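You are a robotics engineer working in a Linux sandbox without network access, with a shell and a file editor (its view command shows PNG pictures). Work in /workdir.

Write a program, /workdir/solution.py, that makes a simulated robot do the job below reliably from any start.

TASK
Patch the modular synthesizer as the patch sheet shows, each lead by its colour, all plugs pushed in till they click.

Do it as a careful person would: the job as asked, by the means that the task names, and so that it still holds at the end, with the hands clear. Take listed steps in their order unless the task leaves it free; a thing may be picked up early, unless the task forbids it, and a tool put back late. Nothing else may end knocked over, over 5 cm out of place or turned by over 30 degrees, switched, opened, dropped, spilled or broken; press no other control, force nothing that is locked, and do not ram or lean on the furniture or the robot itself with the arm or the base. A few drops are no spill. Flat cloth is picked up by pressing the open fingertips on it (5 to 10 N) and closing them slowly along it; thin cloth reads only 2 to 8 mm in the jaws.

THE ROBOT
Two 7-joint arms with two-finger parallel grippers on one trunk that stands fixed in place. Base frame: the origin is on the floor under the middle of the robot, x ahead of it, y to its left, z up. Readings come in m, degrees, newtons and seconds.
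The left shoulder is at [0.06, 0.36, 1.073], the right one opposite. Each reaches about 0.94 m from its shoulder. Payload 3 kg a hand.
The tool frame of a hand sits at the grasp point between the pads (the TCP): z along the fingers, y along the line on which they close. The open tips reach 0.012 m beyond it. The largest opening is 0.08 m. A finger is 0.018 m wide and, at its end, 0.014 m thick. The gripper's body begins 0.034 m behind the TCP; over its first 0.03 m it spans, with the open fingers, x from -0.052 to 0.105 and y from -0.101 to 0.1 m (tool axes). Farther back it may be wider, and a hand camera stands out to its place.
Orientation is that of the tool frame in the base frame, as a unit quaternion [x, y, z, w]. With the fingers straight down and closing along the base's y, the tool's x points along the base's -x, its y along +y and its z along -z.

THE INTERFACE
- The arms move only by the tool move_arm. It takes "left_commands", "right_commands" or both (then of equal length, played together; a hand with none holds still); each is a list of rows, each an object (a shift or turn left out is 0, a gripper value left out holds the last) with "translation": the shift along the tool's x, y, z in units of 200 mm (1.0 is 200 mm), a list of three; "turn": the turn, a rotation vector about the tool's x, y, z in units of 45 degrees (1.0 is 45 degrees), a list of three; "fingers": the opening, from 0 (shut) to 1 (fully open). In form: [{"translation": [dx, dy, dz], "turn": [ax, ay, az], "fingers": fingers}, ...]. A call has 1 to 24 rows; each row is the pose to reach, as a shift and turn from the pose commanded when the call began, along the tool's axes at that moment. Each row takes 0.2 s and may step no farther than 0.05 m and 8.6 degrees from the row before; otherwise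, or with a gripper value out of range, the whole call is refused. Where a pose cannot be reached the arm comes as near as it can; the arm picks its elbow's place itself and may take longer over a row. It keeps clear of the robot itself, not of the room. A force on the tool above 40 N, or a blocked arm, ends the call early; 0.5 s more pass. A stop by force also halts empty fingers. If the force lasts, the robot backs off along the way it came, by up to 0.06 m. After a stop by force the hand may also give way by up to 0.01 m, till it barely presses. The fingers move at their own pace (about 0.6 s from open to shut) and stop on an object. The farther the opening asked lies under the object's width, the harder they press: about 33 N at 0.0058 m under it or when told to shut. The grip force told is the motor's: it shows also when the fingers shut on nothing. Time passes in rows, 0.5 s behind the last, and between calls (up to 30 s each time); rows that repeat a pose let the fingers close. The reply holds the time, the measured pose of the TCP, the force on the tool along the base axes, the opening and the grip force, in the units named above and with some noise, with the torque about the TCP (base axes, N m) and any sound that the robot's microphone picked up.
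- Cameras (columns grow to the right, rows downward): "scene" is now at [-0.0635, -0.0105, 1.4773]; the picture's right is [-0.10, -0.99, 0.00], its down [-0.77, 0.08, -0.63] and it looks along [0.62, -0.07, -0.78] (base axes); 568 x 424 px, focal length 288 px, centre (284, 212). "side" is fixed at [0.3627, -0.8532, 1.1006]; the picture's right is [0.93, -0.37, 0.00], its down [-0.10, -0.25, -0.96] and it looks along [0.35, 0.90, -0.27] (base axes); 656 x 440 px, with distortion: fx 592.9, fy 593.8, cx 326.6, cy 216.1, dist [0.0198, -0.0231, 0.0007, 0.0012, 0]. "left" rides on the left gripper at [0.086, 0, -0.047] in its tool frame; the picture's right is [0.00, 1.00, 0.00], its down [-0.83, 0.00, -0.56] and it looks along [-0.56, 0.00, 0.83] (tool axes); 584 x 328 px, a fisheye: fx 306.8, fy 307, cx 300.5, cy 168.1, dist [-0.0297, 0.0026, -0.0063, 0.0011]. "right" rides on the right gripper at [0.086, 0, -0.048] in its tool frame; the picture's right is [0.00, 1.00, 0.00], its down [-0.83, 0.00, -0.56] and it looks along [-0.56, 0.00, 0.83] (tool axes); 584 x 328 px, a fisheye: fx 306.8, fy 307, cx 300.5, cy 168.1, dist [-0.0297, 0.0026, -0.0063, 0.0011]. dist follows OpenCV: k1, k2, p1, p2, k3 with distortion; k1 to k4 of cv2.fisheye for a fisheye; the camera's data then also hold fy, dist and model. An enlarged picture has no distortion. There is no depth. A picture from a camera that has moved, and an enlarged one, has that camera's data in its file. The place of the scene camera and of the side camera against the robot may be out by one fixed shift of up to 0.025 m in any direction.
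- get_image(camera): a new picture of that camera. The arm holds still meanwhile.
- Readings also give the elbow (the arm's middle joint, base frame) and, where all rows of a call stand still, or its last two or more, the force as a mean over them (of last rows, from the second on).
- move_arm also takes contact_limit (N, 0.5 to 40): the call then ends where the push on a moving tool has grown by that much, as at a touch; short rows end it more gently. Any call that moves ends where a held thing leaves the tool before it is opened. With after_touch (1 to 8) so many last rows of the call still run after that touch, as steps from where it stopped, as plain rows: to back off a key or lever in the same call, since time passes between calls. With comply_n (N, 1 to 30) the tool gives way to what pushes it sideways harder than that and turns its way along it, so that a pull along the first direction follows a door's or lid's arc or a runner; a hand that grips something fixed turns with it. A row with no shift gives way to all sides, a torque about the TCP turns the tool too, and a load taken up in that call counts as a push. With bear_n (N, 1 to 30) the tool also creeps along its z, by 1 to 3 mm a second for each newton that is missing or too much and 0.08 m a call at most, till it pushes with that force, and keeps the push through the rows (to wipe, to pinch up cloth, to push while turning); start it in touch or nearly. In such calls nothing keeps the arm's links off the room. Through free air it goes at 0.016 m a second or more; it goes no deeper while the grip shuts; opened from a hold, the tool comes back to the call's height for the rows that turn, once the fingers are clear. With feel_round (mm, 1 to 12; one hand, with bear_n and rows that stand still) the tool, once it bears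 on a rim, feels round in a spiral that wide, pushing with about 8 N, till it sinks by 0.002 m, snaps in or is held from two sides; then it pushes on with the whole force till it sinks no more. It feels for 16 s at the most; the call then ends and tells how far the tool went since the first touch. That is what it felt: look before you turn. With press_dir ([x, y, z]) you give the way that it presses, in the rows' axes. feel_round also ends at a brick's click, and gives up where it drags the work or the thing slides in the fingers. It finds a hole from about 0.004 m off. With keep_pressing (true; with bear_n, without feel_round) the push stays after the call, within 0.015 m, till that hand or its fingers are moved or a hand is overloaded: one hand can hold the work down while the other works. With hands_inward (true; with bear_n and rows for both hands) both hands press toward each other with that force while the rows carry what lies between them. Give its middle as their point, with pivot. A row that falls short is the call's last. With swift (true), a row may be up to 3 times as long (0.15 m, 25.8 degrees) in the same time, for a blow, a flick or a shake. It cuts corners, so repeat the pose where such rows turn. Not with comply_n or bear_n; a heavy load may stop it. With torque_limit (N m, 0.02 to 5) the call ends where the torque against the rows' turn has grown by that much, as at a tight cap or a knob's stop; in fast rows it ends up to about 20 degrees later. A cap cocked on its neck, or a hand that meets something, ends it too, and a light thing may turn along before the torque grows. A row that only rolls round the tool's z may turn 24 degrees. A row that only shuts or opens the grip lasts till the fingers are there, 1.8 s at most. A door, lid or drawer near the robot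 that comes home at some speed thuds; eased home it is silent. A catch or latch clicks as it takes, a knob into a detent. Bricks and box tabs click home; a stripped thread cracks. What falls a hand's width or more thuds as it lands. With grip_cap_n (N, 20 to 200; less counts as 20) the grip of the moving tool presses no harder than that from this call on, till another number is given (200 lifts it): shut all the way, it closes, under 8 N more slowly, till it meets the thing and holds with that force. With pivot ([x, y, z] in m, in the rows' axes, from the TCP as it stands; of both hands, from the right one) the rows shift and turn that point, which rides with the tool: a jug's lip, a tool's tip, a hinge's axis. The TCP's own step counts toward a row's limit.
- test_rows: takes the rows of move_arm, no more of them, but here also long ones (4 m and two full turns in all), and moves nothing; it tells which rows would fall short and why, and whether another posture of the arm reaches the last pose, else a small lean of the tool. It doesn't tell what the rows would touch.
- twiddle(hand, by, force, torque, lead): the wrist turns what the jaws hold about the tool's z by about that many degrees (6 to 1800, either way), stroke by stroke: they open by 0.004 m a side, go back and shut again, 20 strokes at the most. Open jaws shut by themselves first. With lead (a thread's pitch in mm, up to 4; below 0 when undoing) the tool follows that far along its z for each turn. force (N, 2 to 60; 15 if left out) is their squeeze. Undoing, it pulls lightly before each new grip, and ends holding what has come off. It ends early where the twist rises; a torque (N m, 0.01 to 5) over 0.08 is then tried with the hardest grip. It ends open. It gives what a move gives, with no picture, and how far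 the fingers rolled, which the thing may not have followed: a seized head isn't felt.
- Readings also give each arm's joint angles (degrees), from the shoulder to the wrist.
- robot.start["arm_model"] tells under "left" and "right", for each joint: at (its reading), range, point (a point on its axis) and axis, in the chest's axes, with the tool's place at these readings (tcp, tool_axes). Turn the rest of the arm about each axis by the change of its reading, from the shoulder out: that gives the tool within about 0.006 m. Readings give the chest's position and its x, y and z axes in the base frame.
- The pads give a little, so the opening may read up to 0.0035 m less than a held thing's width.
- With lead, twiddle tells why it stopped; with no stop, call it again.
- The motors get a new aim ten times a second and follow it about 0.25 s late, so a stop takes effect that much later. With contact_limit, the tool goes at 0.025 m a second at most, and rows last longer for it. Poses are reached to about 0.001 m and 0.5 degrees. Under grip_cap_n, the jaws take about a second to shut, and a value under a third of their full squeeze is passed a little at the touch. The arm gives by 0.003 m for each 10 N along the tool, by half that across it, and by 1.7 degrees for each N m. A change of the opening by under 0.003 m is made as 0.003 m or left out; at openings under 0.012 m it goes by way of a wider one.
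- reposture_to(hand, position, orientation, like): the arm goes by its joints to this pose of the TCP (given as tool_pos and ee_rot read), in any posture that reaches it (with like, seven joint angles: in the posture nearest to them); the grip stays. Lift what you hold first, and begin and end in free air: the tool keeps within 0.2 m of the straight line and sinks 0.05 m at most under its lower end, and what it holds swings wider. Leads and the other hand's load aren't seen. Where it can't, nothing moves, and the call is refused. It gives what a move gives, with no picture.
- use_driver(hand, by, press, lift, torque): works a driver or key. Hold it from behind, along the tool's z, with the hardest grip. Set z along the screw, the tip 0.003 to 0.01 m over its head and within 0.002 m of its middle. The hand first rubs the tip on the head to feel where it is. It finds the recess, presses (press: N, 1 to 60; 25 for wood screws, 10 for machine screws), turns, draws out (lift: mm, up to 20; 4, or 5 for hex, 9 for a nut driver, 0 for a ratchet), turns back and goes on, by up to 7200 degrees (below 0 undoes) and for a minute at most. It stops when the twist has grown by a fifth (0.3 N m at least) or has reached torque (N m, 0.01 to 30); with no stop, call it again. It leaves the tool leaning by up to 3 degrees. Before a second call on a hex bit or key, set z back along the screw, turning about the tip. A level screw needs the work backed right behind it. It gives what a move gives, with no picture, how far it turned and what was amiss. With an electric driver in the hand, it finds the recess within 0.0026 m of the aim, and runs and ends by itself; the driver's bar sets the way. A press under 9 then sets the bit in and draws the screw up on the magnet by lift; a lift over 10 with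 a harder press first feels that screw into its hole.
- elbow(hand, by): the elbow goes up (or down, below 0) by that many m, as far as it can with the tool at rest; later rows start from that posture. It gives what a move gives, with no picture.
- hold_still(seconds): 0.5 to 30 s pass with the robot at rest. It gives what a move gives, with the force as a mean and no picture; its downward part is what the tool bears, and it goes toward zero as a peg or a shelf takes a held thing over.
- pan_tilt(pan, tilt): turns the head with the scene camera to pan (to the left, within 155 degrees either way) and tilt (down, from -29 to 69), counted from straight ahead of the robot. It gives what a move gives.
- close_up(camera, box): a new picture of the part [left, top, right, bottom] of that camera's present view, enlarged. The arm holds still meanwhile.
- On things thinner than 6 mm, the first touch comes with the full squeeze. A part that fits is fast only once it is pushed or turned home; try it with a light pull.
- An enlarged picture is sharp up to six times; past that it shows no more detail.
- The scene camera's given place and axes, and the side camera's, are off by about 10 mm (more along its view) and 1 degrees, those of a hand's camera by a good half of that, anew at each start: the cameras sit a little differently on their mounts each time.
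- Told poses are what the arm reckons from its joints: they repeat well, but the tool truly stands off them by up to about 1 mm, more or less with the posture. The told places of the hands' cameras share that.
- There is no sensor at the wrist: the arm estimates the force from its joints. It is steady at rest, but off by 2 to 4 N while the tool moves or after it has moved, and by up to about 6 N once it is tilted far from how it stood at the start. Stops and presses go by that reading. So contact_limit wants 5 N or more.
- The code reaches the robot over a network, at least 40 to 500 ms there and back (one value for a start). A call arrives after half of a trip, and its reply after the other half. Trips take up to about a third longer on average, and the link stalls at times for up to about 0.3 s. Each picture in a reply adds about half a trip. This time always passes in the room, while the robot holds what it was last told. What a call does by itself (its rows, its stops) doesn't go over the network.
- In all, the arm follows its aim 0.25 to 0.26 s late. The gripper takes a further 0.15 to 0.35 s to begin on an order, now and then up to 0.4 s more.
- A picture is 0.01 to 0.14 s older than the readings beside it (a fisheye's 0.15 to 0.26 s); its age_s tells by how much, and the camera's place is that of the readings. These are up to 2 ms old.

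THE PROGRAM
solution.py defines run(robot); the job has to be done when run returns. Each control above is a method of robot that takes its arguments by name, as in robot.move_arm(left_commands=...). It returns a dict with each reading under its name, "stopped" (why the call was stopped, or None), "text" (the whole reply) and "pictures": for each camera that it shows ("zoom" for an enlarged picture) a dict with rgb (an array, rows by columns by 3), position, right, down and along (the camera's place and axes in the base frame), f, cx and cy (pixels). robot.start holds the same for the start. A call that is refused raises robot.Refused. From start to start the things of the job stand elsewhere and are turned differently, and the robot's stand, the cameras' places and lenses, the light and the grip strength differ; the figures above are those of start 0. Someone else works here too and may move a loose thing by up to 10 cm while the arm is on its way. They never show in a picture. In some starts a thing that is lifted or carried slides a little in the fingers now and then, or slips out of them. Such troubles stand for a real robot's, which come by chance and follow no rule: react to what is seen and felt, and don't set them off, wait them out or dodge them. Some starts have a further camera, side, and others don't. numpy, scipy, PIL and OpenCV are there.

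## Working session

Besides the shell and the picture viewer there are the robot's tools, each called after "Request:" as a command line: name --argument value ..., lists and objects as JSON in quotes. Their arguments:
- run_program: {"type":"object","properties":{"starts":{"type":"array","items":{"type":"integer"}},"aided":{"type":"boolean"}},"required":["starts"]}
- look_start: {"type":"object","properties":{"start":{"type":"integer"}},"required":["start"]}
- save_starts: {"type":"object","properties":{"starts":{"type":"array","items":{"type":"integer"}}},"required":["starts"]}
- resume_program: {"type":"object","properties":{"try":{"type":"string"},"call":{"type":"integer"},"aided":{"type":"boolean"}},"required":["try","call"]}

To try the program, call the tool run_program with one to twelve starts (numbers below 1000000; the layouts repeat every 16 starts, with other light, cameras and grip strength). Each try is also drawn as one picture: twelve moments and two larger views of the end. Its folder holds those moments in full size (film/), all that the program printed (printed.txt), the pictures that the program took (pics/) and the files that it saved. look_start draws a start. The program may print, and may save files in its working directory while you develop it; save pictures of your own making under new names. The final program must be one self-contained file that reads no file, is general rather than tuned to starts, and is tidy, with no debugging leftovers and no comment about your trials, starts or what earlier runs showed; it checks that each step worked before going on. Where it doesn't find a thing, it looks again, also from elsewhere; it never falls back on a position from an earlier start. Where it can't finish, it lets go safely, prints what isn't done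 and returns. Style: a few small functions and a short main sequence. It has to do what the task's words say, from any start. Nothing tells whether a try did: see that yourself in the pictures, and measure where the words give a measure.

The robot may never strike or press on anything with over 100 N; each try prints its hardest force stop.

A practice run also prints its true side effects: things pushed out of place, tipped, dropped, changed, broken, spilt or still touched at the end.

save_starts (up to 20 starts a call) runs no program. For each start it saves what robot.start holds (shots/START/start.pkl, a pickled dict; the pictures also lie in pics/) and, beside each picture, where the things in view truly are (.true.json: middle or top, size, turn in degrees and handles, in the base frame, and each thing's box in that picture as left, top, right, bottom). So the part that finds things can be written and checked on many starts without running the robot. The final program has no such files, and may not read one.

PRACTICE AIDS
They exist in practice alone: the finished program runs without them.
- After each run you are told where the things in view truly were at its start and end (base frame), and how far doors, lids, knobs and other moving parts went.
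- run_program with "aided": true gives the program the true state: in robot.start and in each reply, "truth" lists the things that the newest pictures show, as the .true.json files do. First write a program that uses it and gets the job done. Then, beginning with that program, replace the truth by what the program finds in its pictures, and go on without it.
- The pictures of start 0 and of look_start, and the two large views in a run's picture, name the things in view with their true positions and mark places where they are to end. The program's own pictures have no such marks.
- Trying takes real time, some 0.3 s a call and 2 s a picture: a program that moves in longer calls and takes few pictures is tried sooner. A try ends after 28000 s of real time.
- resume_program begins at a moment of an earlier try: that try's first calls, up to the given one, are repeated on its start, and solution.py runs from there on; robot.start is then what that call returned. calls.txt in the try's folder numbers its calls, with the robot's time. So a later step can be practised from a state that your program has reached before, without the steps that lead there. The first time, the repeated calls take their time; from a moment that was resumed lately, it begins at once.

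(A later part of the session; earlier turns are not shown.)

View /workdir/v/m.png

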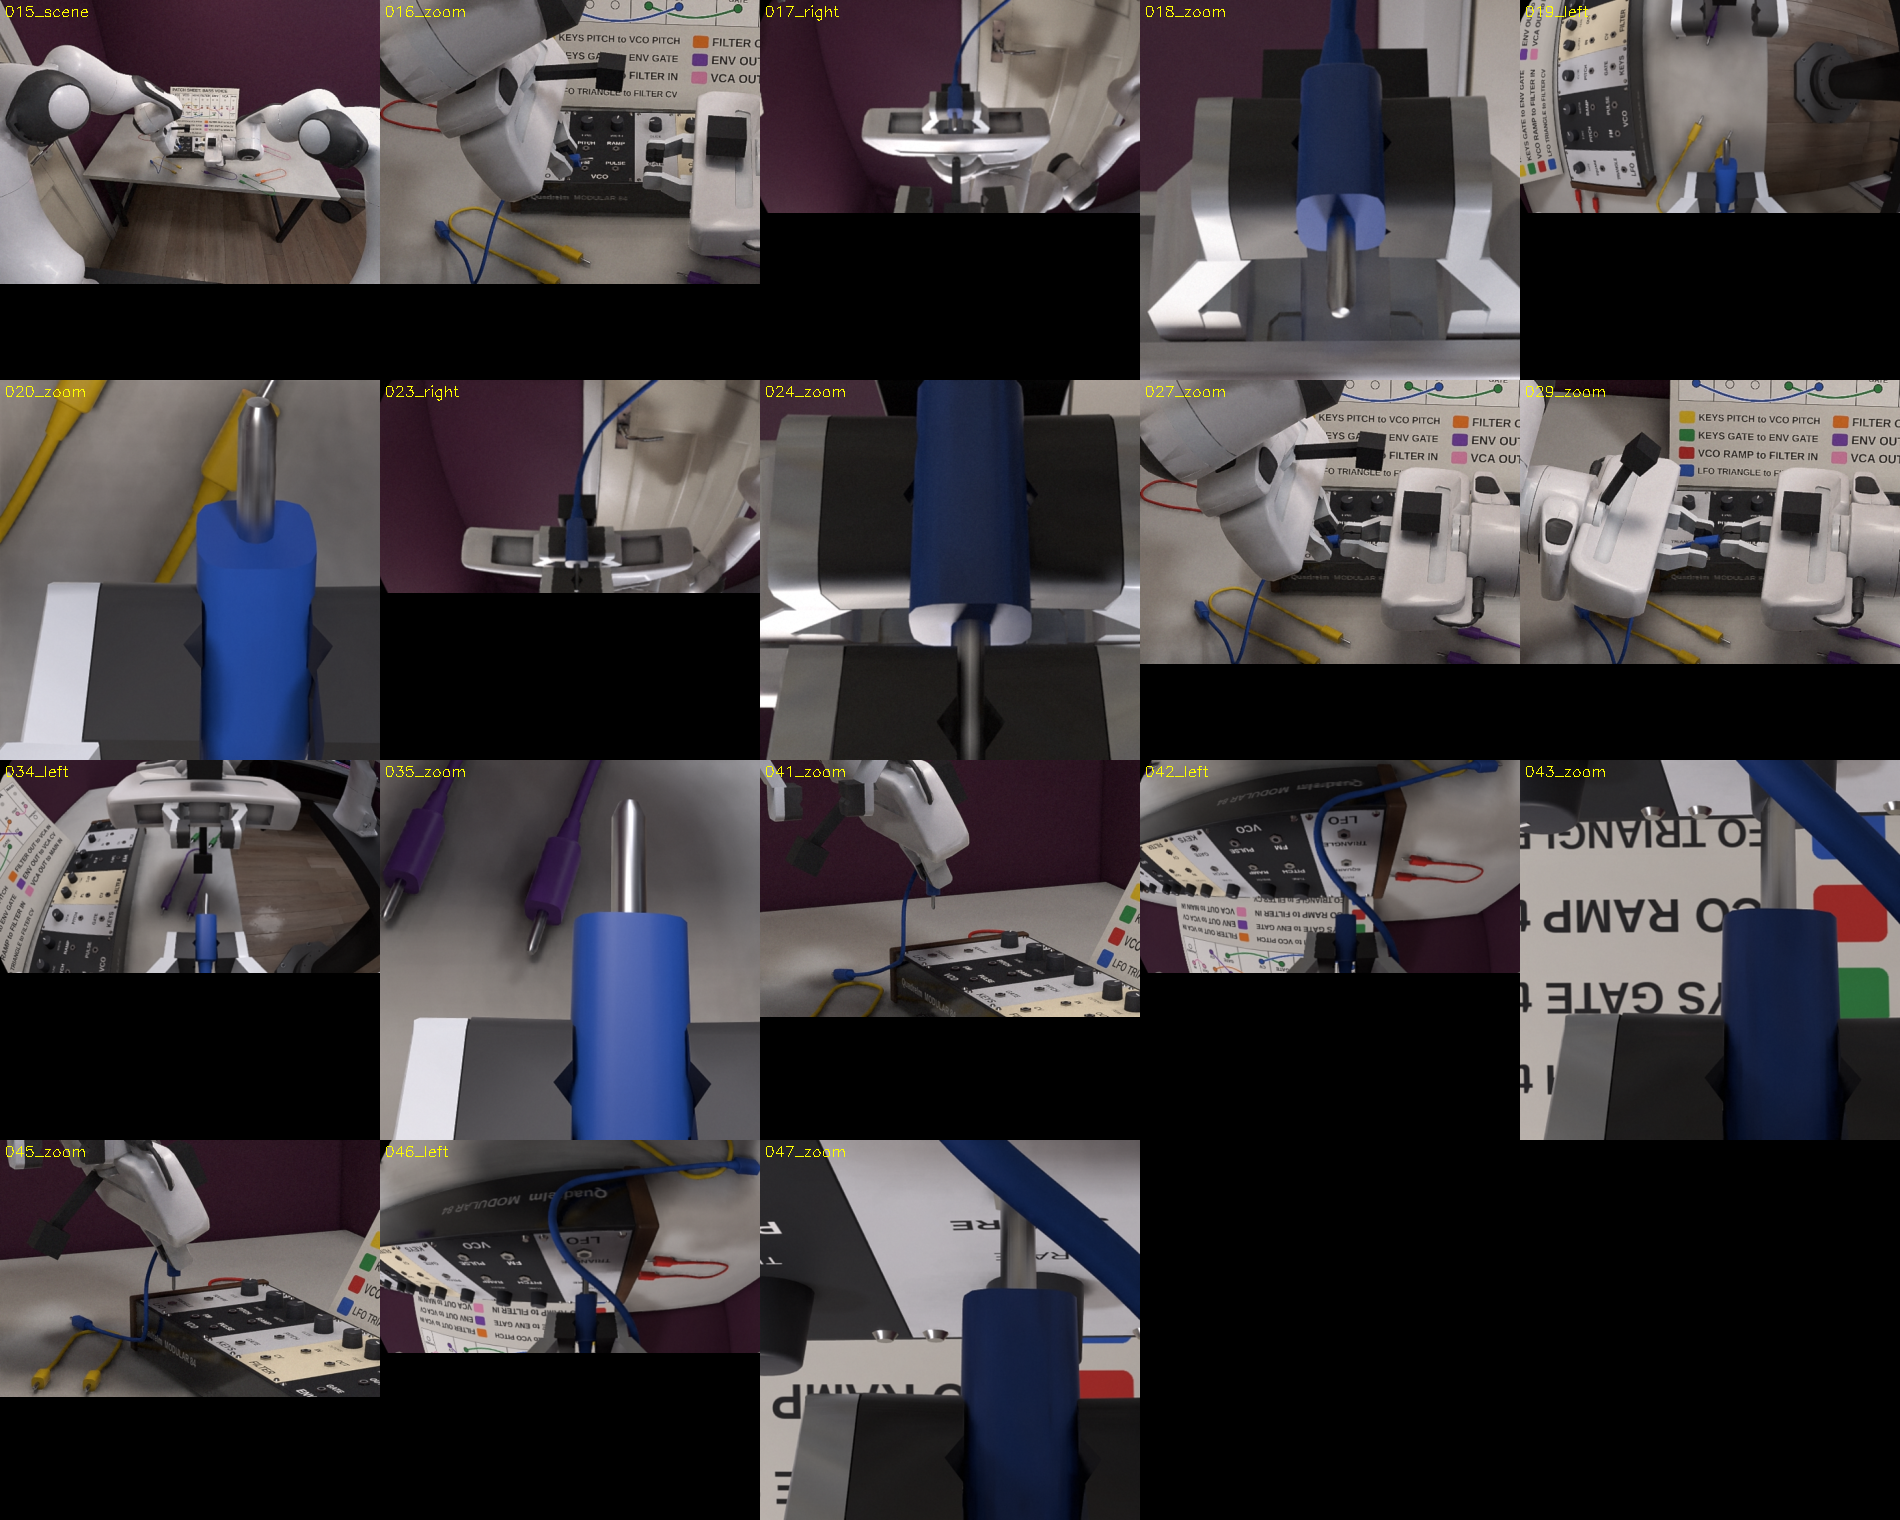

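```bash
cd /workdir && ls && cat lib1.py && cat e6.py && cat side0.py
```

```text
ba0.py
dev.py
e1.py
e2.py
e3.py
e4.py
e5.py
e6.py
kin.py
lib0.py
lib1.py
mont.py
pics
runs
shots
side0.py
solution.py
start0
v
import numpy as np, cv2, pickle, time
from scipy.spatial.transform import Rotation as Rot
UP=np.array([0,0,1.])
def unit(v):
    v=np.asarray(v,float); return v/np.linalg.norm(v)
def frame(ang):
    yaw,tilt,roll=ang
    return Rot.from_euler('ZYX',[yaw,180-tilt,roll],degrees=True).as_matrix()
class Arm:
    def __init__(s,robot,name,reply=None,yaw=0):
        s.r=robot; s.n=name; s.last=reply or robot.start; s.ang=np.array([yaw,0,0.]); s.sync()
    def measured(s):
        return np.array(s.last[s.n+'_tool_pos']),Rot.from_quat(s.last[s.n+'_ee_rot']).as_matrix()
    def sync(s):
        s.p,R=s.measured()
        a=Rot.from_matrix(R@np.diag([-1,1,-1.])).as_euler('ZYX',degrees=True)*[1,-1,-1]
        a[0]+=360*np.round((s.ang[0]-a[0])/360); s.ang=a
        assert np.abs(frame(a)-R).max()<1e-3
    @property
    def R(s): return frame(s.ang)
    def go(s,p=None,ang=None,fingers=None,step=0.04,turn=7.,still=1,quiet=False,pivot_at=np.zeros(3),**kw):
        p=s.p if p is None else np.array(p,float); ang=s.ang if ang is None else np.array(ang,float)
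        p0,a0=s.p.copy(),s.ang.copy()
        c0,c1=p0+frame(a0)@pivot_at,p+frame(ang)@pivot_at
        n=int(max(1,np.ceil(np.linalg.norm(p-p0)/step),np.ceil(np.linalg.norm(ang-a0)/turn)))
        ts=[(i+1)/n for i in range(n)]+[1]*still
        poses=[(c0+(c1-c0)*t-frame(a0+(ang-a0)*t)@pivot_at,a0+(ang-a0)*t) for t in ts]
        for k in range(0,len(poses),24):
            rows=[]; R=s.R
            for q,a in poses[k:k+24]:
                row={'translation':(R.T@(q-s.p)/0.2).tolist(),'turn':(np.degrees(Rot.from_matrix(R.T@frame(a)).as_rotvec())/45).tolist()}
                if fingers is not None: row['fingers']=fingers
                rows.append(row)
            s.last=s.r.move_arm(**{s.n+'_commands':rows},**kw)
            start=s.p
            s.p,s.ang=poses[k:k+24][-1]
            m,M=s.measured()
            e=np.linalg.norm(m-s.p); a=np.degrees(Rot.from_matrix(M.T@s.R).magnitude())
            extra=[l for l in s.last['text'].split('\n') if not l.startswith(('left_','right_','chest','head','time','left joints','right joints'))]
            if not quiet: print(s.n,'t',s.last['time'],'at',m,'err %.4f %.1f'%(e,a),'F',s.last[s.n+'_contact_force'],'w',s.last[s.n+'_width'],s.last[s.n+'_gripper_force'],'q',s.last[s.n+'_joint angles'],extra)
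            if s.last['stopped'] and "row's line" in s.last['stopped']:
                d=unit(s.p-start); s.p=start+d*((m-start)@d); break
            if s.last['stopped'] or e>0.01 or a>4:
                s.sync(); break
        return s.last
    def settle(s,quiet=True):
        goal=s.p.copy()
        for _ in range(3):
            m,_R=s.measured()
            if np.linalg.norm(m-goal)<0.00025: break
            s.p=m; s.go(goal,still=2,quiet=quiet)
def project(pic,P):
    v=np.atleast_2d(P)-pic['position']
    c=np.stack([v@pic['right'],v@pic['down'],v@pic['along']],1)
    if pic.get('model')=='fisheye':
        r=np.hypot(c[:,0],c[:,1])+1e-12; th=np.arctan2(r,c[:,2]); k=pic['dist']
        d=th*(1+k[0]*th**2+k[1]*th**4+k[2]*th**6+k[3]*th**8)/r
        return np.stack([pic['cx']+pic['f']*d*c[:,0],pic['cy']+pic['fy']*d*c[:,1]],1)
    return np.stack([pic['cx']+pic['f']*c[:,0]/c[:,2],pic['cy']+pic['f']*c[:,1]/c[:,2]],1)
def zoom_at(robot,cam,pic,P,half):
    u,v=project(pic,P)[0]; h,w=pic['rgb'].shape[:2]
    u=np.clip(u,half,w-half); v=np.clip(v,half,h-half)
    return robot.close_up(camera=cam,box=[int(u-half),int(v-half),int(u+half),int(v+half)])['pictures']['zoom']
def look(robot,cam):
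    return robot.get_image(camera=cam)['pictures'][cam]
def brief(r,n): print('   ',r['time'],r[n+'_tool_pos'],r[n+'_joint angles'],r[n+'_elbow'],[l for l in r['text'].split('\n') if not l.startswith(('left_','right_','chest','head','time','left joints','right joints'))])
def run(robot):
    L,R=Arm(robot,'left'),Arm(robot,'right')
    c=np.array([0.626,0.303,0.7455]); a=unit([0.626-0.624,0.303-0.325,0])
    yaw=np.degrees(np.arctan2(-a[1],-a[0])); al=15
    front=c+a*0.010
    tcp=front-a*0.014+np.array([0,0,0.0095])
    L.go(tcp+[0,0,0.06],[yaw,-al,0],fingers=0.35,still=0)
    L.go(tcp+[0,0,0.004])
    L.go(tcp-[0,0,0.006],step=0.002,contact_limit=6)
    L.go(L.p+[0,0,0.001])
    L.go(fingers=0,still=0)
    loc=L.R.T@(front-L.p); print('front in tool',loc)
    L.go(L.p+[0,0,0.12])
    S=np.array([0.62,0.12,0.92]); A=[90,-30,0]
    L.go(S-frame(A)@loc,A,still=2)
    d=frame(A)@[np.cos(np.radians(al)),0,np.sin(np.radians(al))]
    B=[90,90,0]; pb=S+d*0.009+[0,-0.007,0]
    R.go(pb+[0,-0.15,0.05],[90,0,0],fingers=0.3,still=0)
    R.go(pb+[0,-0.06,0],B,still=2)
    brief(robot.elbow(hand='right',by=0.2),'right')
    robot.pan_tilt(pan=5,tilt=40)
    ps=look(robot,'scene'); zoom_at(robot,'scene',ps,S,45)
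    p=look(robot,'right'); zoom_at(robot,'right',p,S,50)
    p=look(robot,'left'); zoom_at(robot,'left',p,S,50)
    R.go(pb,step=0.02)
    R.go(fingers=0,still=0)
    p=look(robot,'right'); zoom_at(robot,'right',p,S,50)
    L.go(fingers=0.27,still=0)
    zoom_at(robot,'scene',ps,S,45)
    A2=[90,-80,0]; loc2=np.array([0.0096,0,0.0193])
    L.go(S-frame(A2)@loc2,A2,pivot_at=np.array([0,0,0.006]),still=2)
    zoom_at(robot,'scene',ps,S,45)
    L.go(fingers=0,still=0)
    R.go(fingers=0.3,still=0)
    R.go(pb+[0,-0.06,0])
    p=look(robot,'left'); zoom_at(robot,'left',p,S,50)
    R.go([0.55,-0.2,1.0],[90,0,0])
    A3=[0,25,0]
    L.go(S+[0,0.03,0],[60,-10,0],still=0)
    L.go(np.array([0.7455,0.1806,0.794+0.014+0.04])-frame(A3)@loc2,A3,still=2)
    side(robot,L.p,60)
    p=look(robot,'left'); zoom_at(robot,'left',p,L.p+L.R@loc2,50)
    L.go(L.p-[0,0,0.03],still=2)
    side(robot,L.p,60)
    p=look(robot,'left'); zoom_at(robot,'left',p,L.p+L.R@loc2,50)
SIDE={k:(np.array(v) if isinstance(v,list) else v) for k,v in {'position': [0.3627, -0.8532, 1.1006], 'right': [0.9299, -0.3679, 0.0], 'down': [-0.099, -0.2501, -0.9631], 'along': [0.3544, 0.8956, -0.269], 'f': 592.9, 'cx': 326.6, 'cy': 216.1, 'fy': 593.8, 'dist': [0.0198, -0.0231, 0.0007, 0.0012, 0.0], 'model': 'radial', 'age_s': 0.093}.items()}
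def side(robot,P,half=110):
    return zoom_at(robot,'side',dict(SIDE,rgb=np.zeros((440,656,3))),P,half)
```

```bash
cd /workdir && cat kin.py dev.py ba0.py mont.py; ls runs 2>/dev/null; ls -d */
```

```text
import pickle, numpy as np
from lib1 import *
st=pickle.load(open('shots/0/start.pkl','rb'))
def fk(hand,q):
    m=st['arm_model'][hand]; R=np.eye(3); t=np.array([0,0,1.073]); pts=[];ax=[]
    for p,a,d in zip(m['point'],m['axis'],np.radians(np.array(q)-m['at'])):
        p=np.array(p);a=unit(a)
        pts.append(R@p+t);ax.append(R@a)
        Q=Rot.from_rotvec(a*d).as_matrix()
        t=t+R@(p-Q@p); R=R@Q
    return R@m['tcp']+t,R@np.array(m['tool_axes']).T,np.array(pts),np.array(ax)
def ik(hand,p,R,q0,w3=1.0,it=200):
    q=np.array(q0,float)
    for _ in range(it):
        P,Q,pts,ax=fk(hand,q)
        e=np.r_[p-P,0.3*Rot.from_matrix(R@Q.T).as_rotvec(),-w3*0.01*np.radians(q[2])]
        J=np.vstack([np.cross(ax,P-pts).T,0.3*ax.T,w3*0.01*np.eye(7)[2]])
        d=np.degrees(np.linalg.solve(J.T@J+1e-5*np.eye(7),J.T@e)); d*=min(1,8/max(np.abs(d).max(),1e-9)); q+=d
        if np.abs(d).max()<0.01: break
    return q,np.linalg.norm(e[:6])
if __name__=='__main__':
    np.set_printoptions(precision=3,suppress=True,linewidth=200)
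    for h,q in [('left',[-56.0, 58.8, 73.2, 139.1, 8.8, -15.8, -78.2]),('right',[50.8, 45.5, -34.4, 108.0, 122.5, 93.1, -141.4]),('right',[106.6, 27.1, -92.5, 128.6, 32.3, 57.3, -5.2])]:
        P,Q,pts,ax=fk(h,q); print(P,pts[[3,4,6]])
    for h,sg in (('left',1),('right',-1)):
      for y in (0.15,0,-0.15):
        q=st['arm_model'][h]['at']
        for yaw in np.linspace(0,-90*sg,6): q,e=ik(h,np.array([0.62,y,0.92]),frame([yaw,0,0]),q)
        for t in range(0,91,15):
            q,e=ik(h,np.array([0.62,y,0.92]),frame([yaw,t,0]),q)
            if t in(30,60,90):print(h,y,t,q.round(0),round(e,4),fk(h,q)[2][[3,4]].ravel())
    # table corners
    p=st['pictures']['scene']
    for uv in [(69,222),(449,200),(416,108)]:
        d=p['along']+(uv[0]-p['cx'])/p['f']*p['right']+(uv[1]-p['cy'])/p['f']*p['down']
        print(p['position']+d*(0.74-p['position'][2])/d[2])
    for uv in [(140,312),(118,335),(160,268)]:
        d=p['along']+(uv[0]-p['cx'])/p['f']*p['right']+(uv[1]-p['cy'])/p['f']*p['down']
        print(p['position']+d*(0-p['position'][2])/d[2])
import json,cv2,glob,numpy as np
def load(run,n,cam=None):
    d=glob.glob('runs/%s*'%run)[0]
    f=sorted(glob.glob(d+'/pics/%03d_%s.png'%(n,cam or '*')))[0]
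    return loadf(f)
def loadf(f):
    p=json.load(open(f[:-4]+'.json'))
    for k in ('position','right','down','along','dist'):
        if k in p: p[k]=np.array(p[k],float)
    p['rgb']=cv2.imread(f)[...,::-1].copy()
    return p
from dev import *
from lib0 import *
from scipy.optimize import least_squares
obs={
26:dict(kg=(77,380),kp=(68,468),pulse=(230,395),ramp=(210,476),fm=(330,405),vp=(304,482),tri=(450,416),sq=(417,488)),
33:dict(fcv=(25,381),fin=(24,474),kg=(170,392),kp=(158,479),pulse=(313,403),ramp=(292,485),fm=(410,411),vp=(383,489),tri=(526,419),sq=(493,493)),
36:dict(acv=(261,204),aout=(68,272),ain=(206,325),eg=(441,282),eout=(369,386),fout=(511,439)),
40:dict(pulse=(550,43),kg=(323,182),kp=(403,290),fcv=(174,273),fin=(263,359),fout=(168,405),eout=(63,457)),
43:dict(kg=(22,177),kp=(81,298),pulse=(254,162),ramp=(271,287),fm=(436,149),vp=(418,278)),
}
def refine(p,uv,r=7):
    g=cv2.cvtColor(p['rgb'],cv2.COLOR_RGB2GRAY).astype(float)
    u,v=map(int,uv); R=16
    sub=cv2.GaussianBlur(g,(0,0),0.7)[max(v-R,0):v+R+1,max(u-R,0):u+R+1]; u0,v0=max(u-R,0),max(v-R,0)
    m=(sub<35).astype(np.uint8); n,lab=cv2.connectedComponents(m,connectivity=4)
    l=lab[v-v0,u-u0]; ys,xs=np.nonzero(lab==l)
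    if l==0 or len(xs)>500: print('bad',uv); return np.array(uv,float)
    return np.array([xs.mean()+u0,ys.mean()+v0])
pics={n:load('003',n) for n in obs}
O=[(n,k,refine(pics[n],uv)) for n in obs for k,uv in obs[n].items()]
names=sorted({k for _,k,_ in O})
def corr(p,x):
    A=np.stack([p['right'],p['down'],p['along']],1); q=dict(p)
    q['position']=p['position']+A@x[:3]; B=A@Rot.from_rotvec(x[3:6]).as_matrix()
    q['right'],q['down'],q['along']=B.T; return q
def res(x):
    z=x[6]; P={k:np.r_[x[7+2*i:9+2*i],z] for i,k in enumerate(names)}
    return np.concatenate([project(corr(pics[n],x),P[k])[0]-(uv+0.5) for n,k,uv in O]+[x[:3]/0.01,x[3:6]/0.02])
x0=np.r_[np.zeros(6),0.79,np.tile([0.78,0.05],len(names))]
s=least_squares(res,x0,x_scale=0.01)
print(s.x[:7],np.sqrt(np.mean(s.fun**2)), np.sqrt(np.diag(np.linalg.inv(s.jac.T@s.jac)))[:9])
P={k:s.x[7+2*i:9+2*i] for i,k in enumerate(names)}
u=unit(P['aout']-P['sq']); v=np.array([-u[1],u[0]])
for k in sorted(names,key=lambda k:P[k]@u): print(k,P[k].round(4),np.round([(P[k]-P['sq'])@u*1000,(P[k]-P['sq'])@v*1000],2))
# rectified mosaic
W,H=2000,800; sc=4000
gx,gy=np.meshgrid(np.arange(W),np.arange(H))
X=(gx/sc-0.06); Y=(0.08-gy/sc)
pts=np.stack([P['sq'][0]+X*u[0]+Y*v[0],P['sq'][1]+X*u[1]+Y*v[1],X*0+s.x[6]],-1).reshape(-1,3)
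outs=[]
for n in (33,35,36):
    p=corr(load('003',n),s.x); uv=project(p,pts).reshape(H,W,2).astype(np.float32)-0.5
    outs.append(cv2.remap(p['rgb'],uv[...,0],uv[...,1],cv2.INTER_LINEAR))
cv2.imwrite('v/a.png',np.vstack(outs[:2])[...,::-1])
import sys,cv2,numpy as np,glob
def mont(files,out,cols=3,cell=584,rot=False):
    ims=[]
    for f in files:
        a=cv2.imread(f)
        if rot: a=np.ascontiguousarray(a[::-1,::-1])
        s=cell/a.shape[1]
        a=cv2.resize(a,None,fx=s,fy=s,interpolation=cv2.INTER_AREA if s<1 else cv2.INTER_CUBIC)[:,:cell]
        cv2.putText(a,f.split('/')[-1][:-4],(4,16),0,0.5,(0,255,255),1)
        ims.append(a)
    rows=[]
    for i in range(0,len(ims),cols):
        r=ims[i:i+cols]; h=max(a.shape[0] for a in r)
        r=[np.pad(a,((0,h-a.shape[0]),(0,cell-a.shape[1]),(0,0))) for a in r]
        r+= [np.zeros((h,cell,3),np.uint8)]*(cols-len(r))
        rows.append(np.hstack(r))
    cv2.imwrite(out,np.vstack(rows))
if __name__=='__main__':
    run=glob.glob('runs/%s*'%sys.argv[1])[0]; cols=int(sys.argv[2]); cell=int(sys.argv[3])
    fs=[]
    for a in sys.argv[4:]:
        if '-' in a:
            lo,hi=map(int,a.split('-'))
            for i in range(lo,hi+1): fs+=sorted(glob.glob(run+'/pics/%03d_*.png'%i))
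        else: fs+=sorted(glob.glob(run+'/pics/%03d_*.png'%int(a)))
    mont(fs,'v/m.png',cols,cell)
002_start0
003_start0
004_start0
005_start0
006_start0
007_start0
008_start0
pics/
runs/
shots/
start0/
v/
```

View /workdir/start0/pics/000_scene.png

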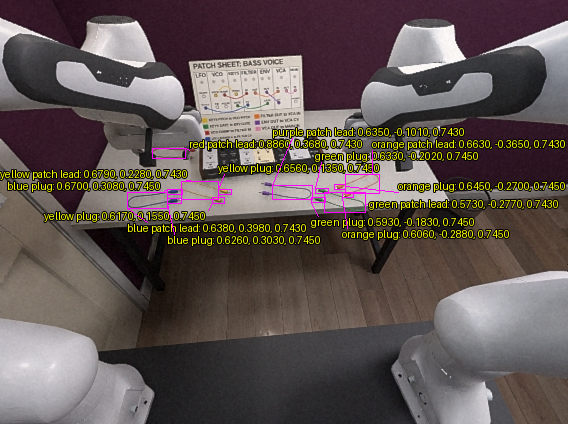

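```bash
cd /workdir && ls runs/008_start0 runs/008_start0/pics | head -80; cat runs/008_start0/calls.txt | tail -20; python3 mont.py 008 3 500 130-200; ls shots/0 shots/0/pics; cat shots/0/pics/000_scene.true.json | head -60
```

```text
runs/008_start0:
calls.txt
film
film.png
pics
printed.txt
solution.py

runs/008_start0/pics:
000_left.json
000_left.png
000_right.json
000_right.png
000_scene.json
000_scene.png
000_side.json
000_side.png
015_scene.json
015_scene.png
016_zoom.json
016_zoom.png
017_right.json
017_right.png
018_zoom.json
018_zoom.png
019_left.json
019_left.png
020_zoom.json
020_zoom.png
023_right.json
023_right.png
024_zoom.json
024_zoom.png
027_zoom.json
027_zoom.png
029_zoom.json
029_zoom.png
034_left.json
034_left.png
035_zoom.json
035_zoom.png
041_zoom.json
041_zoom.png
042_left.json
042_left.png
043_zoom.json
043_zoom.png
045_zoom.json
045_zoom.png
046_left.json
046_left.png
047_zoom.json
047_zoom.png
21 27.8 s close_up
22 29.0 s move_arm
23 29.2 s close_up
24 32.0 s move_arm
25 32.1 s close_up
26 33.5 s move_arm
27 34.8 s move_arm
28 36.1 s move_arm
29 36.3 s get_image
30 36.6 s close_up
31 40.1 s move_arm
32 43.0 s move_arm
33 46.1 s move_arm
34 46.3 s close_up
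35 46.6 s get_image
36 46.8 s close_up
37 48.2 s move_arm
38 48.4 s close_up
39 48.7 s get_image
40 49.0 s close_up
shots/0:
pics
start.pkl

shots/0/pics:
000_left.json
000_left.png
000_left.true.json
000_right.json
000_right.png
000_right.true.json
000_scene.json
000_scene.png
000_scene.true.json
000_side.json
000_side.png
000_side.true.json
{"time_s": 0.0, "things": [{"name": "yellow patch lead", "centre": [0.679, 0.228, 0.743], "corners": [[0.666, 0.155, 0.745], [0.718, 0.269, 0.742], [0.689, 0.287, 0.742], [0.627, 0.175, 0.745]], "top_z": 0.745, "box": [181, 181, 218, 199]}, {"name": "yellow plug", "centre": [0.656, 0.135, 0.745], "size": [0.011, 0.011, 0.048], "yaw": -68.0, "tilt": 90, "foot_top_z": [0.74, 0.751], "box": [218, 189, 231, 194]}, {"name": "yellow plug", "centre": [0.617, 0.155, 0.745], "size": [0.011, 0.011, 0.048], "yaw": -167.0, "tilt": 90, "foot_top_z": [0.74, 0.751], "box": [212, 197, 224, 203]}, {"name": "green patch lead", "centre": [0.573, -0.277, 0.743], "corners": [[0.565, -0.336, 0.742], [0.623, -0.222, 0.745], [0.584, -0.203, 0.745], [0.535, -0.324, 0.742]], "top_z": 0.745, "box": [324, 192, 365, 212]}, {"name": "green plug", "centre": [0.593, -0.183, 0.745], "size": [0.011, 0.011, 0.048], "yaw": 15.0, "tilt": 90, "foot_top_z": [0.74, 0.751], "box": [311, 197, 325, 202]}, {"name": "green plug", "centre": [0.633, -0.202, 0.745], "size": [0.011, 0.011, 0.048], "yaw": 5.0, "tilt": 90, "foot_top_z": [0.74, 0.751], "box": [315, 188, 328, 193]}, {"name": "red patch lead", "centre": [0.886, 0.368, 0.743], "corners": [[0.894, 0.294, 0.745], [0.913, 0.415, 0.742], [0.88, 0.425, 0.742], [0.851, 0.302, 0.745]], "top_z": 0.745, "box": [152, 148, 185, 158]}, {"name": "red plug", "centre": [0.891, 0.272, 0.745], "size": [0.011, 0.011, 0.048], "yaw": -150.0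, "tilt": 90, "foot_top_z": [0.74, 0.751]}, {"name": "red plug", "centre": [0.847, 0.28, 0.745], "size": [0.011, 0.011, 0.048], "yaw": -150.0, "tilt": 90, "foot_top_z": [0.74, 0.751]}, {"name": "blue patch lead", "centre": [0.638, 0.398, 0.743], "corners": [[0.624, 0.325, 0.745], [0.668, 0.33, 0.745], [0.652, 0.452, 0.742], [0.615, 0.447, 0.742]], "top_z": 0.745, "box": [127, 192, 167, 208]}, {"name": "blue plug", "centre": [0.67, 0.308, 0.745], "size": [0.011, 0.011, 0.048], "yaw": -134.0, "tilt": 90, "foot_top_z": [0.74, 0.751], "box": [167, 189, 182, 194]}, {"name": "blue plug", "centre": [0.626, 0.303, 0.745], "size": [0.011, 0.011, 0.048], "yaw": -34.0, "tilt": 90, "foot_top_z": [0.74, 0.751], "box": [167, 198, 181, 203]}, {"name": "orange patch lead", "centre": [0.663, -0.365, 0.743], "corners": [[0.671, -0.421, 0.742], [0.703, -0.409, 0.742], [0.654, -0.29, 0.745], [0.614, -0.309, 0.745]], "top_z": 0.745, "box": [345, 174, 379, 193]}, {"name": "orange plug", "centre": [0.606, -0.288, 0.745], "size": [0.011, 0.011, 0.048], "yaw": 62.0, "tilt": 90, "foot_top_z": [0.74, 0.751], "box": [342, 192, 353, 197]}, {"name": "orange plug", "centre": [0.645, -0.27, 0.745], "size": [0.011, 0.011, 0.048], "yaw": 64.0, "tilt": 90, "foot_top_z": [0.74, 0.751], "box": [334, 184, 345, 189]}, {"name": "purple patch lead", "centre": [0.635, -0.101, 0.743], "corners": [[0.639, -0.161, 0.742], [0.673, -0.037, 0.745], [0.63, -0.027, 0.745], [0.607, -0.15, 0.742]], "top_z": 0.745, "box": [272, 185, 312, 199]}]}Traceback (most recent call last):
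  File "/workdir/mont.py", line 26, in <module>
    mont(fs,'v/m.png',cols,cell)
    ~~~~^^^^^^^^^^^^^^^^^^^^^^^^
  File "/workdir/mont.py", line 17, in mont
    cv2.imwrite(out,np.vstack(rows))
                    ~~~~~~~~~^^^^^^
    return _nx.concatenate(arrs, 0, dtype=dtype, casting=casting)
           ~~~~~~~~~~~~~~~^^^^^^^^^^^^^^^^^^^^^^^^^^^^^^^^^^^^^^^
ValueError: need at least one array to concatenate
```

```bash
cd /workdir && python3 mont.py 008 4 400 15-47; cat runs/008_start0/printed.txt | cut -c1-260
```

```text
left t 3.5 at [0.6252 0.308  0.8155] err 0.0012 0.3 F [2.3, -0.7, 1.7] w 0.028 0.0 q [2.1, 27.4, 1.5, 123.1, 29.3, 30.3, 73.4] []
left t 4.8 at [0.6256 0.3072 0.7595] err 0.0005 0.2 F [1.5, -2.0, 1.0] w 0.028 0.0 q [1.0, 35.3, 3.5, 120.6, 32.0, 25.1, 69.8] []
left t 6.6 at [0.6252 0.3078 0.7534] err 0.0045 0.1 F [0.4, -2.5, 1.4] w 0.028 0.1 q [0.8, 36.1, 3.6, 120.3, 32.2, 24.6, 69.4] ["stopped in row 6 (left hand): the force on the tool changed by as much as was asked; the commanded pose now lies on the row's line,
left t 7.7 at [0.6251 0.3075 0.7543] err 0.0008 0.2 F [0.3, -2.8, 1.4] w 0.028 0.1 q [0.8, 35.9, 3.6, 120.4, 32.2, 24.6, 69.4] []
left t 9.0 at [0.6251 0.3075 0.7543] err 0.0008 0.2 F [0.3, -2.9, 1.4] w 0.0101 33.4 q [0.8, 36.0, 3.6, 120.4, 32.2, 24.6, 69.4] []
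front in tool [1.12194721e-02 3.34056836e-17 1.22202065e-02]
left t 10.5 at [0.6256 0.3074 0.8743] err 0.0004 0.2 F [1.2, -1.7, -1.4] w 0.0101 33.0 q [3.9, 19.9, -0.9, 124.2, 26.3, 36.5, 77.0] []
left t 12.6 at [0.6196 0.1364 0.9245] err 0.0008 0.2 F [0.1, -1.6, -2.4] w 0.0101 33.3 q [7.2, 18.5, 10.1, 120.0, 41.6, 40.2, 74.6] []
right t 15.9 at [ 0.6193 -0.0455  0.9721] err 0.0008 0.2 F [2.2, 0.3, 0.7] w 0.0244 0.3 q [17.1, 22.4, 13.5, 103.7, -6.2, 54.8, -56.8] []
right t 19.6 at [0.6197 0.0445 0.9223] err 0.0004 0.2 F [0.0, 1.5, 1.8] w 0.0244 0.0 q [-24.5, 58.5, 55.8, 106.0, 76.2, 45.3, -147.9] []
    21.6 [0.6196, 0.0445, 0.9228] [13.4, 39.5, 8.8, 106.1, 103.7, 74.3, -147.9] [0.3141, -0.2862, 1.2648] ['right hand out of reach, approached as far as the arm can: row 1']
right t 26.0 at [0.619  0.1045 0.9228] err 0.0011 0.1 F [3.2, 1.9, 0.2] w 0.0244 0.0 q [17.3, 42.9, 11.4, 100.3, 106.9, 68.9, -147.3] []
right t 27.3 at [0.6197 0.1043 0.9229] err 0.0006 0.2 F [4.7, 1.8, 0.1] w 0.0022 33.6 q [17.3, 42.9, 11.3, 100.2, 106.9, 68.8, -147.3] []
left t 29.0 at [0.6203 0.1367 0.9248] err 0.0009 0.2 F [0.4, -0.7, -2.2] w 0.0221 0.0 q [7.2, 18.6, 10.1, 119.8, 41.4, 40.5, 74.7] []
left t 32.0 at [0.6202 0.1412 0.914 ] err 0.0006 0.3 F [0.7, -3.8, -1.4] w 0.0221 0.0 q [-14.0, 32.9, 18.9, 116.0, 80.7, 72.2, 33.9] []
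left t 33.5 at [0.62   0.141  0.9141] err 0.0004 0.3 F [-2.2, -3.9, -0.9] w 0.0104 33.5 q [-14.0, 32.8, 18.9, 116.0, 80.6, 72.2, 33.9] []
right t 34.8 at [0.6189 0.1045 0.9226] err 0.0011 0.2 F [1.5, 1.4, 1.1] w 0.0244 0.1 q [17.3, 42.8, 11.4, 100.4, 107.1, 68.8, -147.5] []
right t 36.1 at [0.6196 0.0442 0.9223] err 0.0004 0.2 F [2.4, 0.9, -0.7] w 0.0244 0.1 q [14.2, 39.3, 8.0, 106.3, 104.6, 74.4, -148.2] []
right t 40.1 at [ 0.5502 -0.2003  1.001 ] err 0.0011 0.1 F [0.4, 0.1, -0.6] w 0.0244 0.0 q [26.3, -0.5, -8.2, 130.2, 0.0, 50.4, -72.0] []
left t 43.0 at [0.6201 0.1507 0.92  ] err 0.0007 0.2 F [2.0, -2.1, -0.7] w 0.0104 33.0 q [14.6, 20.3, 4.0, 114.5, 11.3, 47.7, 70.7] []
left t 46.1 at [0.7457 0.1815 0.8701] err 0.0011 0.2 F [0.7, -1.2, -2.3] w 0.0104 32.7 q [13.8, 35.4, -0.4, 107.5, -23.5, 13.7, 35.3] []
left t 48.2 at [0.7459 0.1817 0.8399] err 0.0012 0.2 F [0.4, -2.9, -0.2] w 0.0104 33.2 q [15.0, 39.0, -2.0, 106.5, -24.2, 10.9, 36.7] []
```

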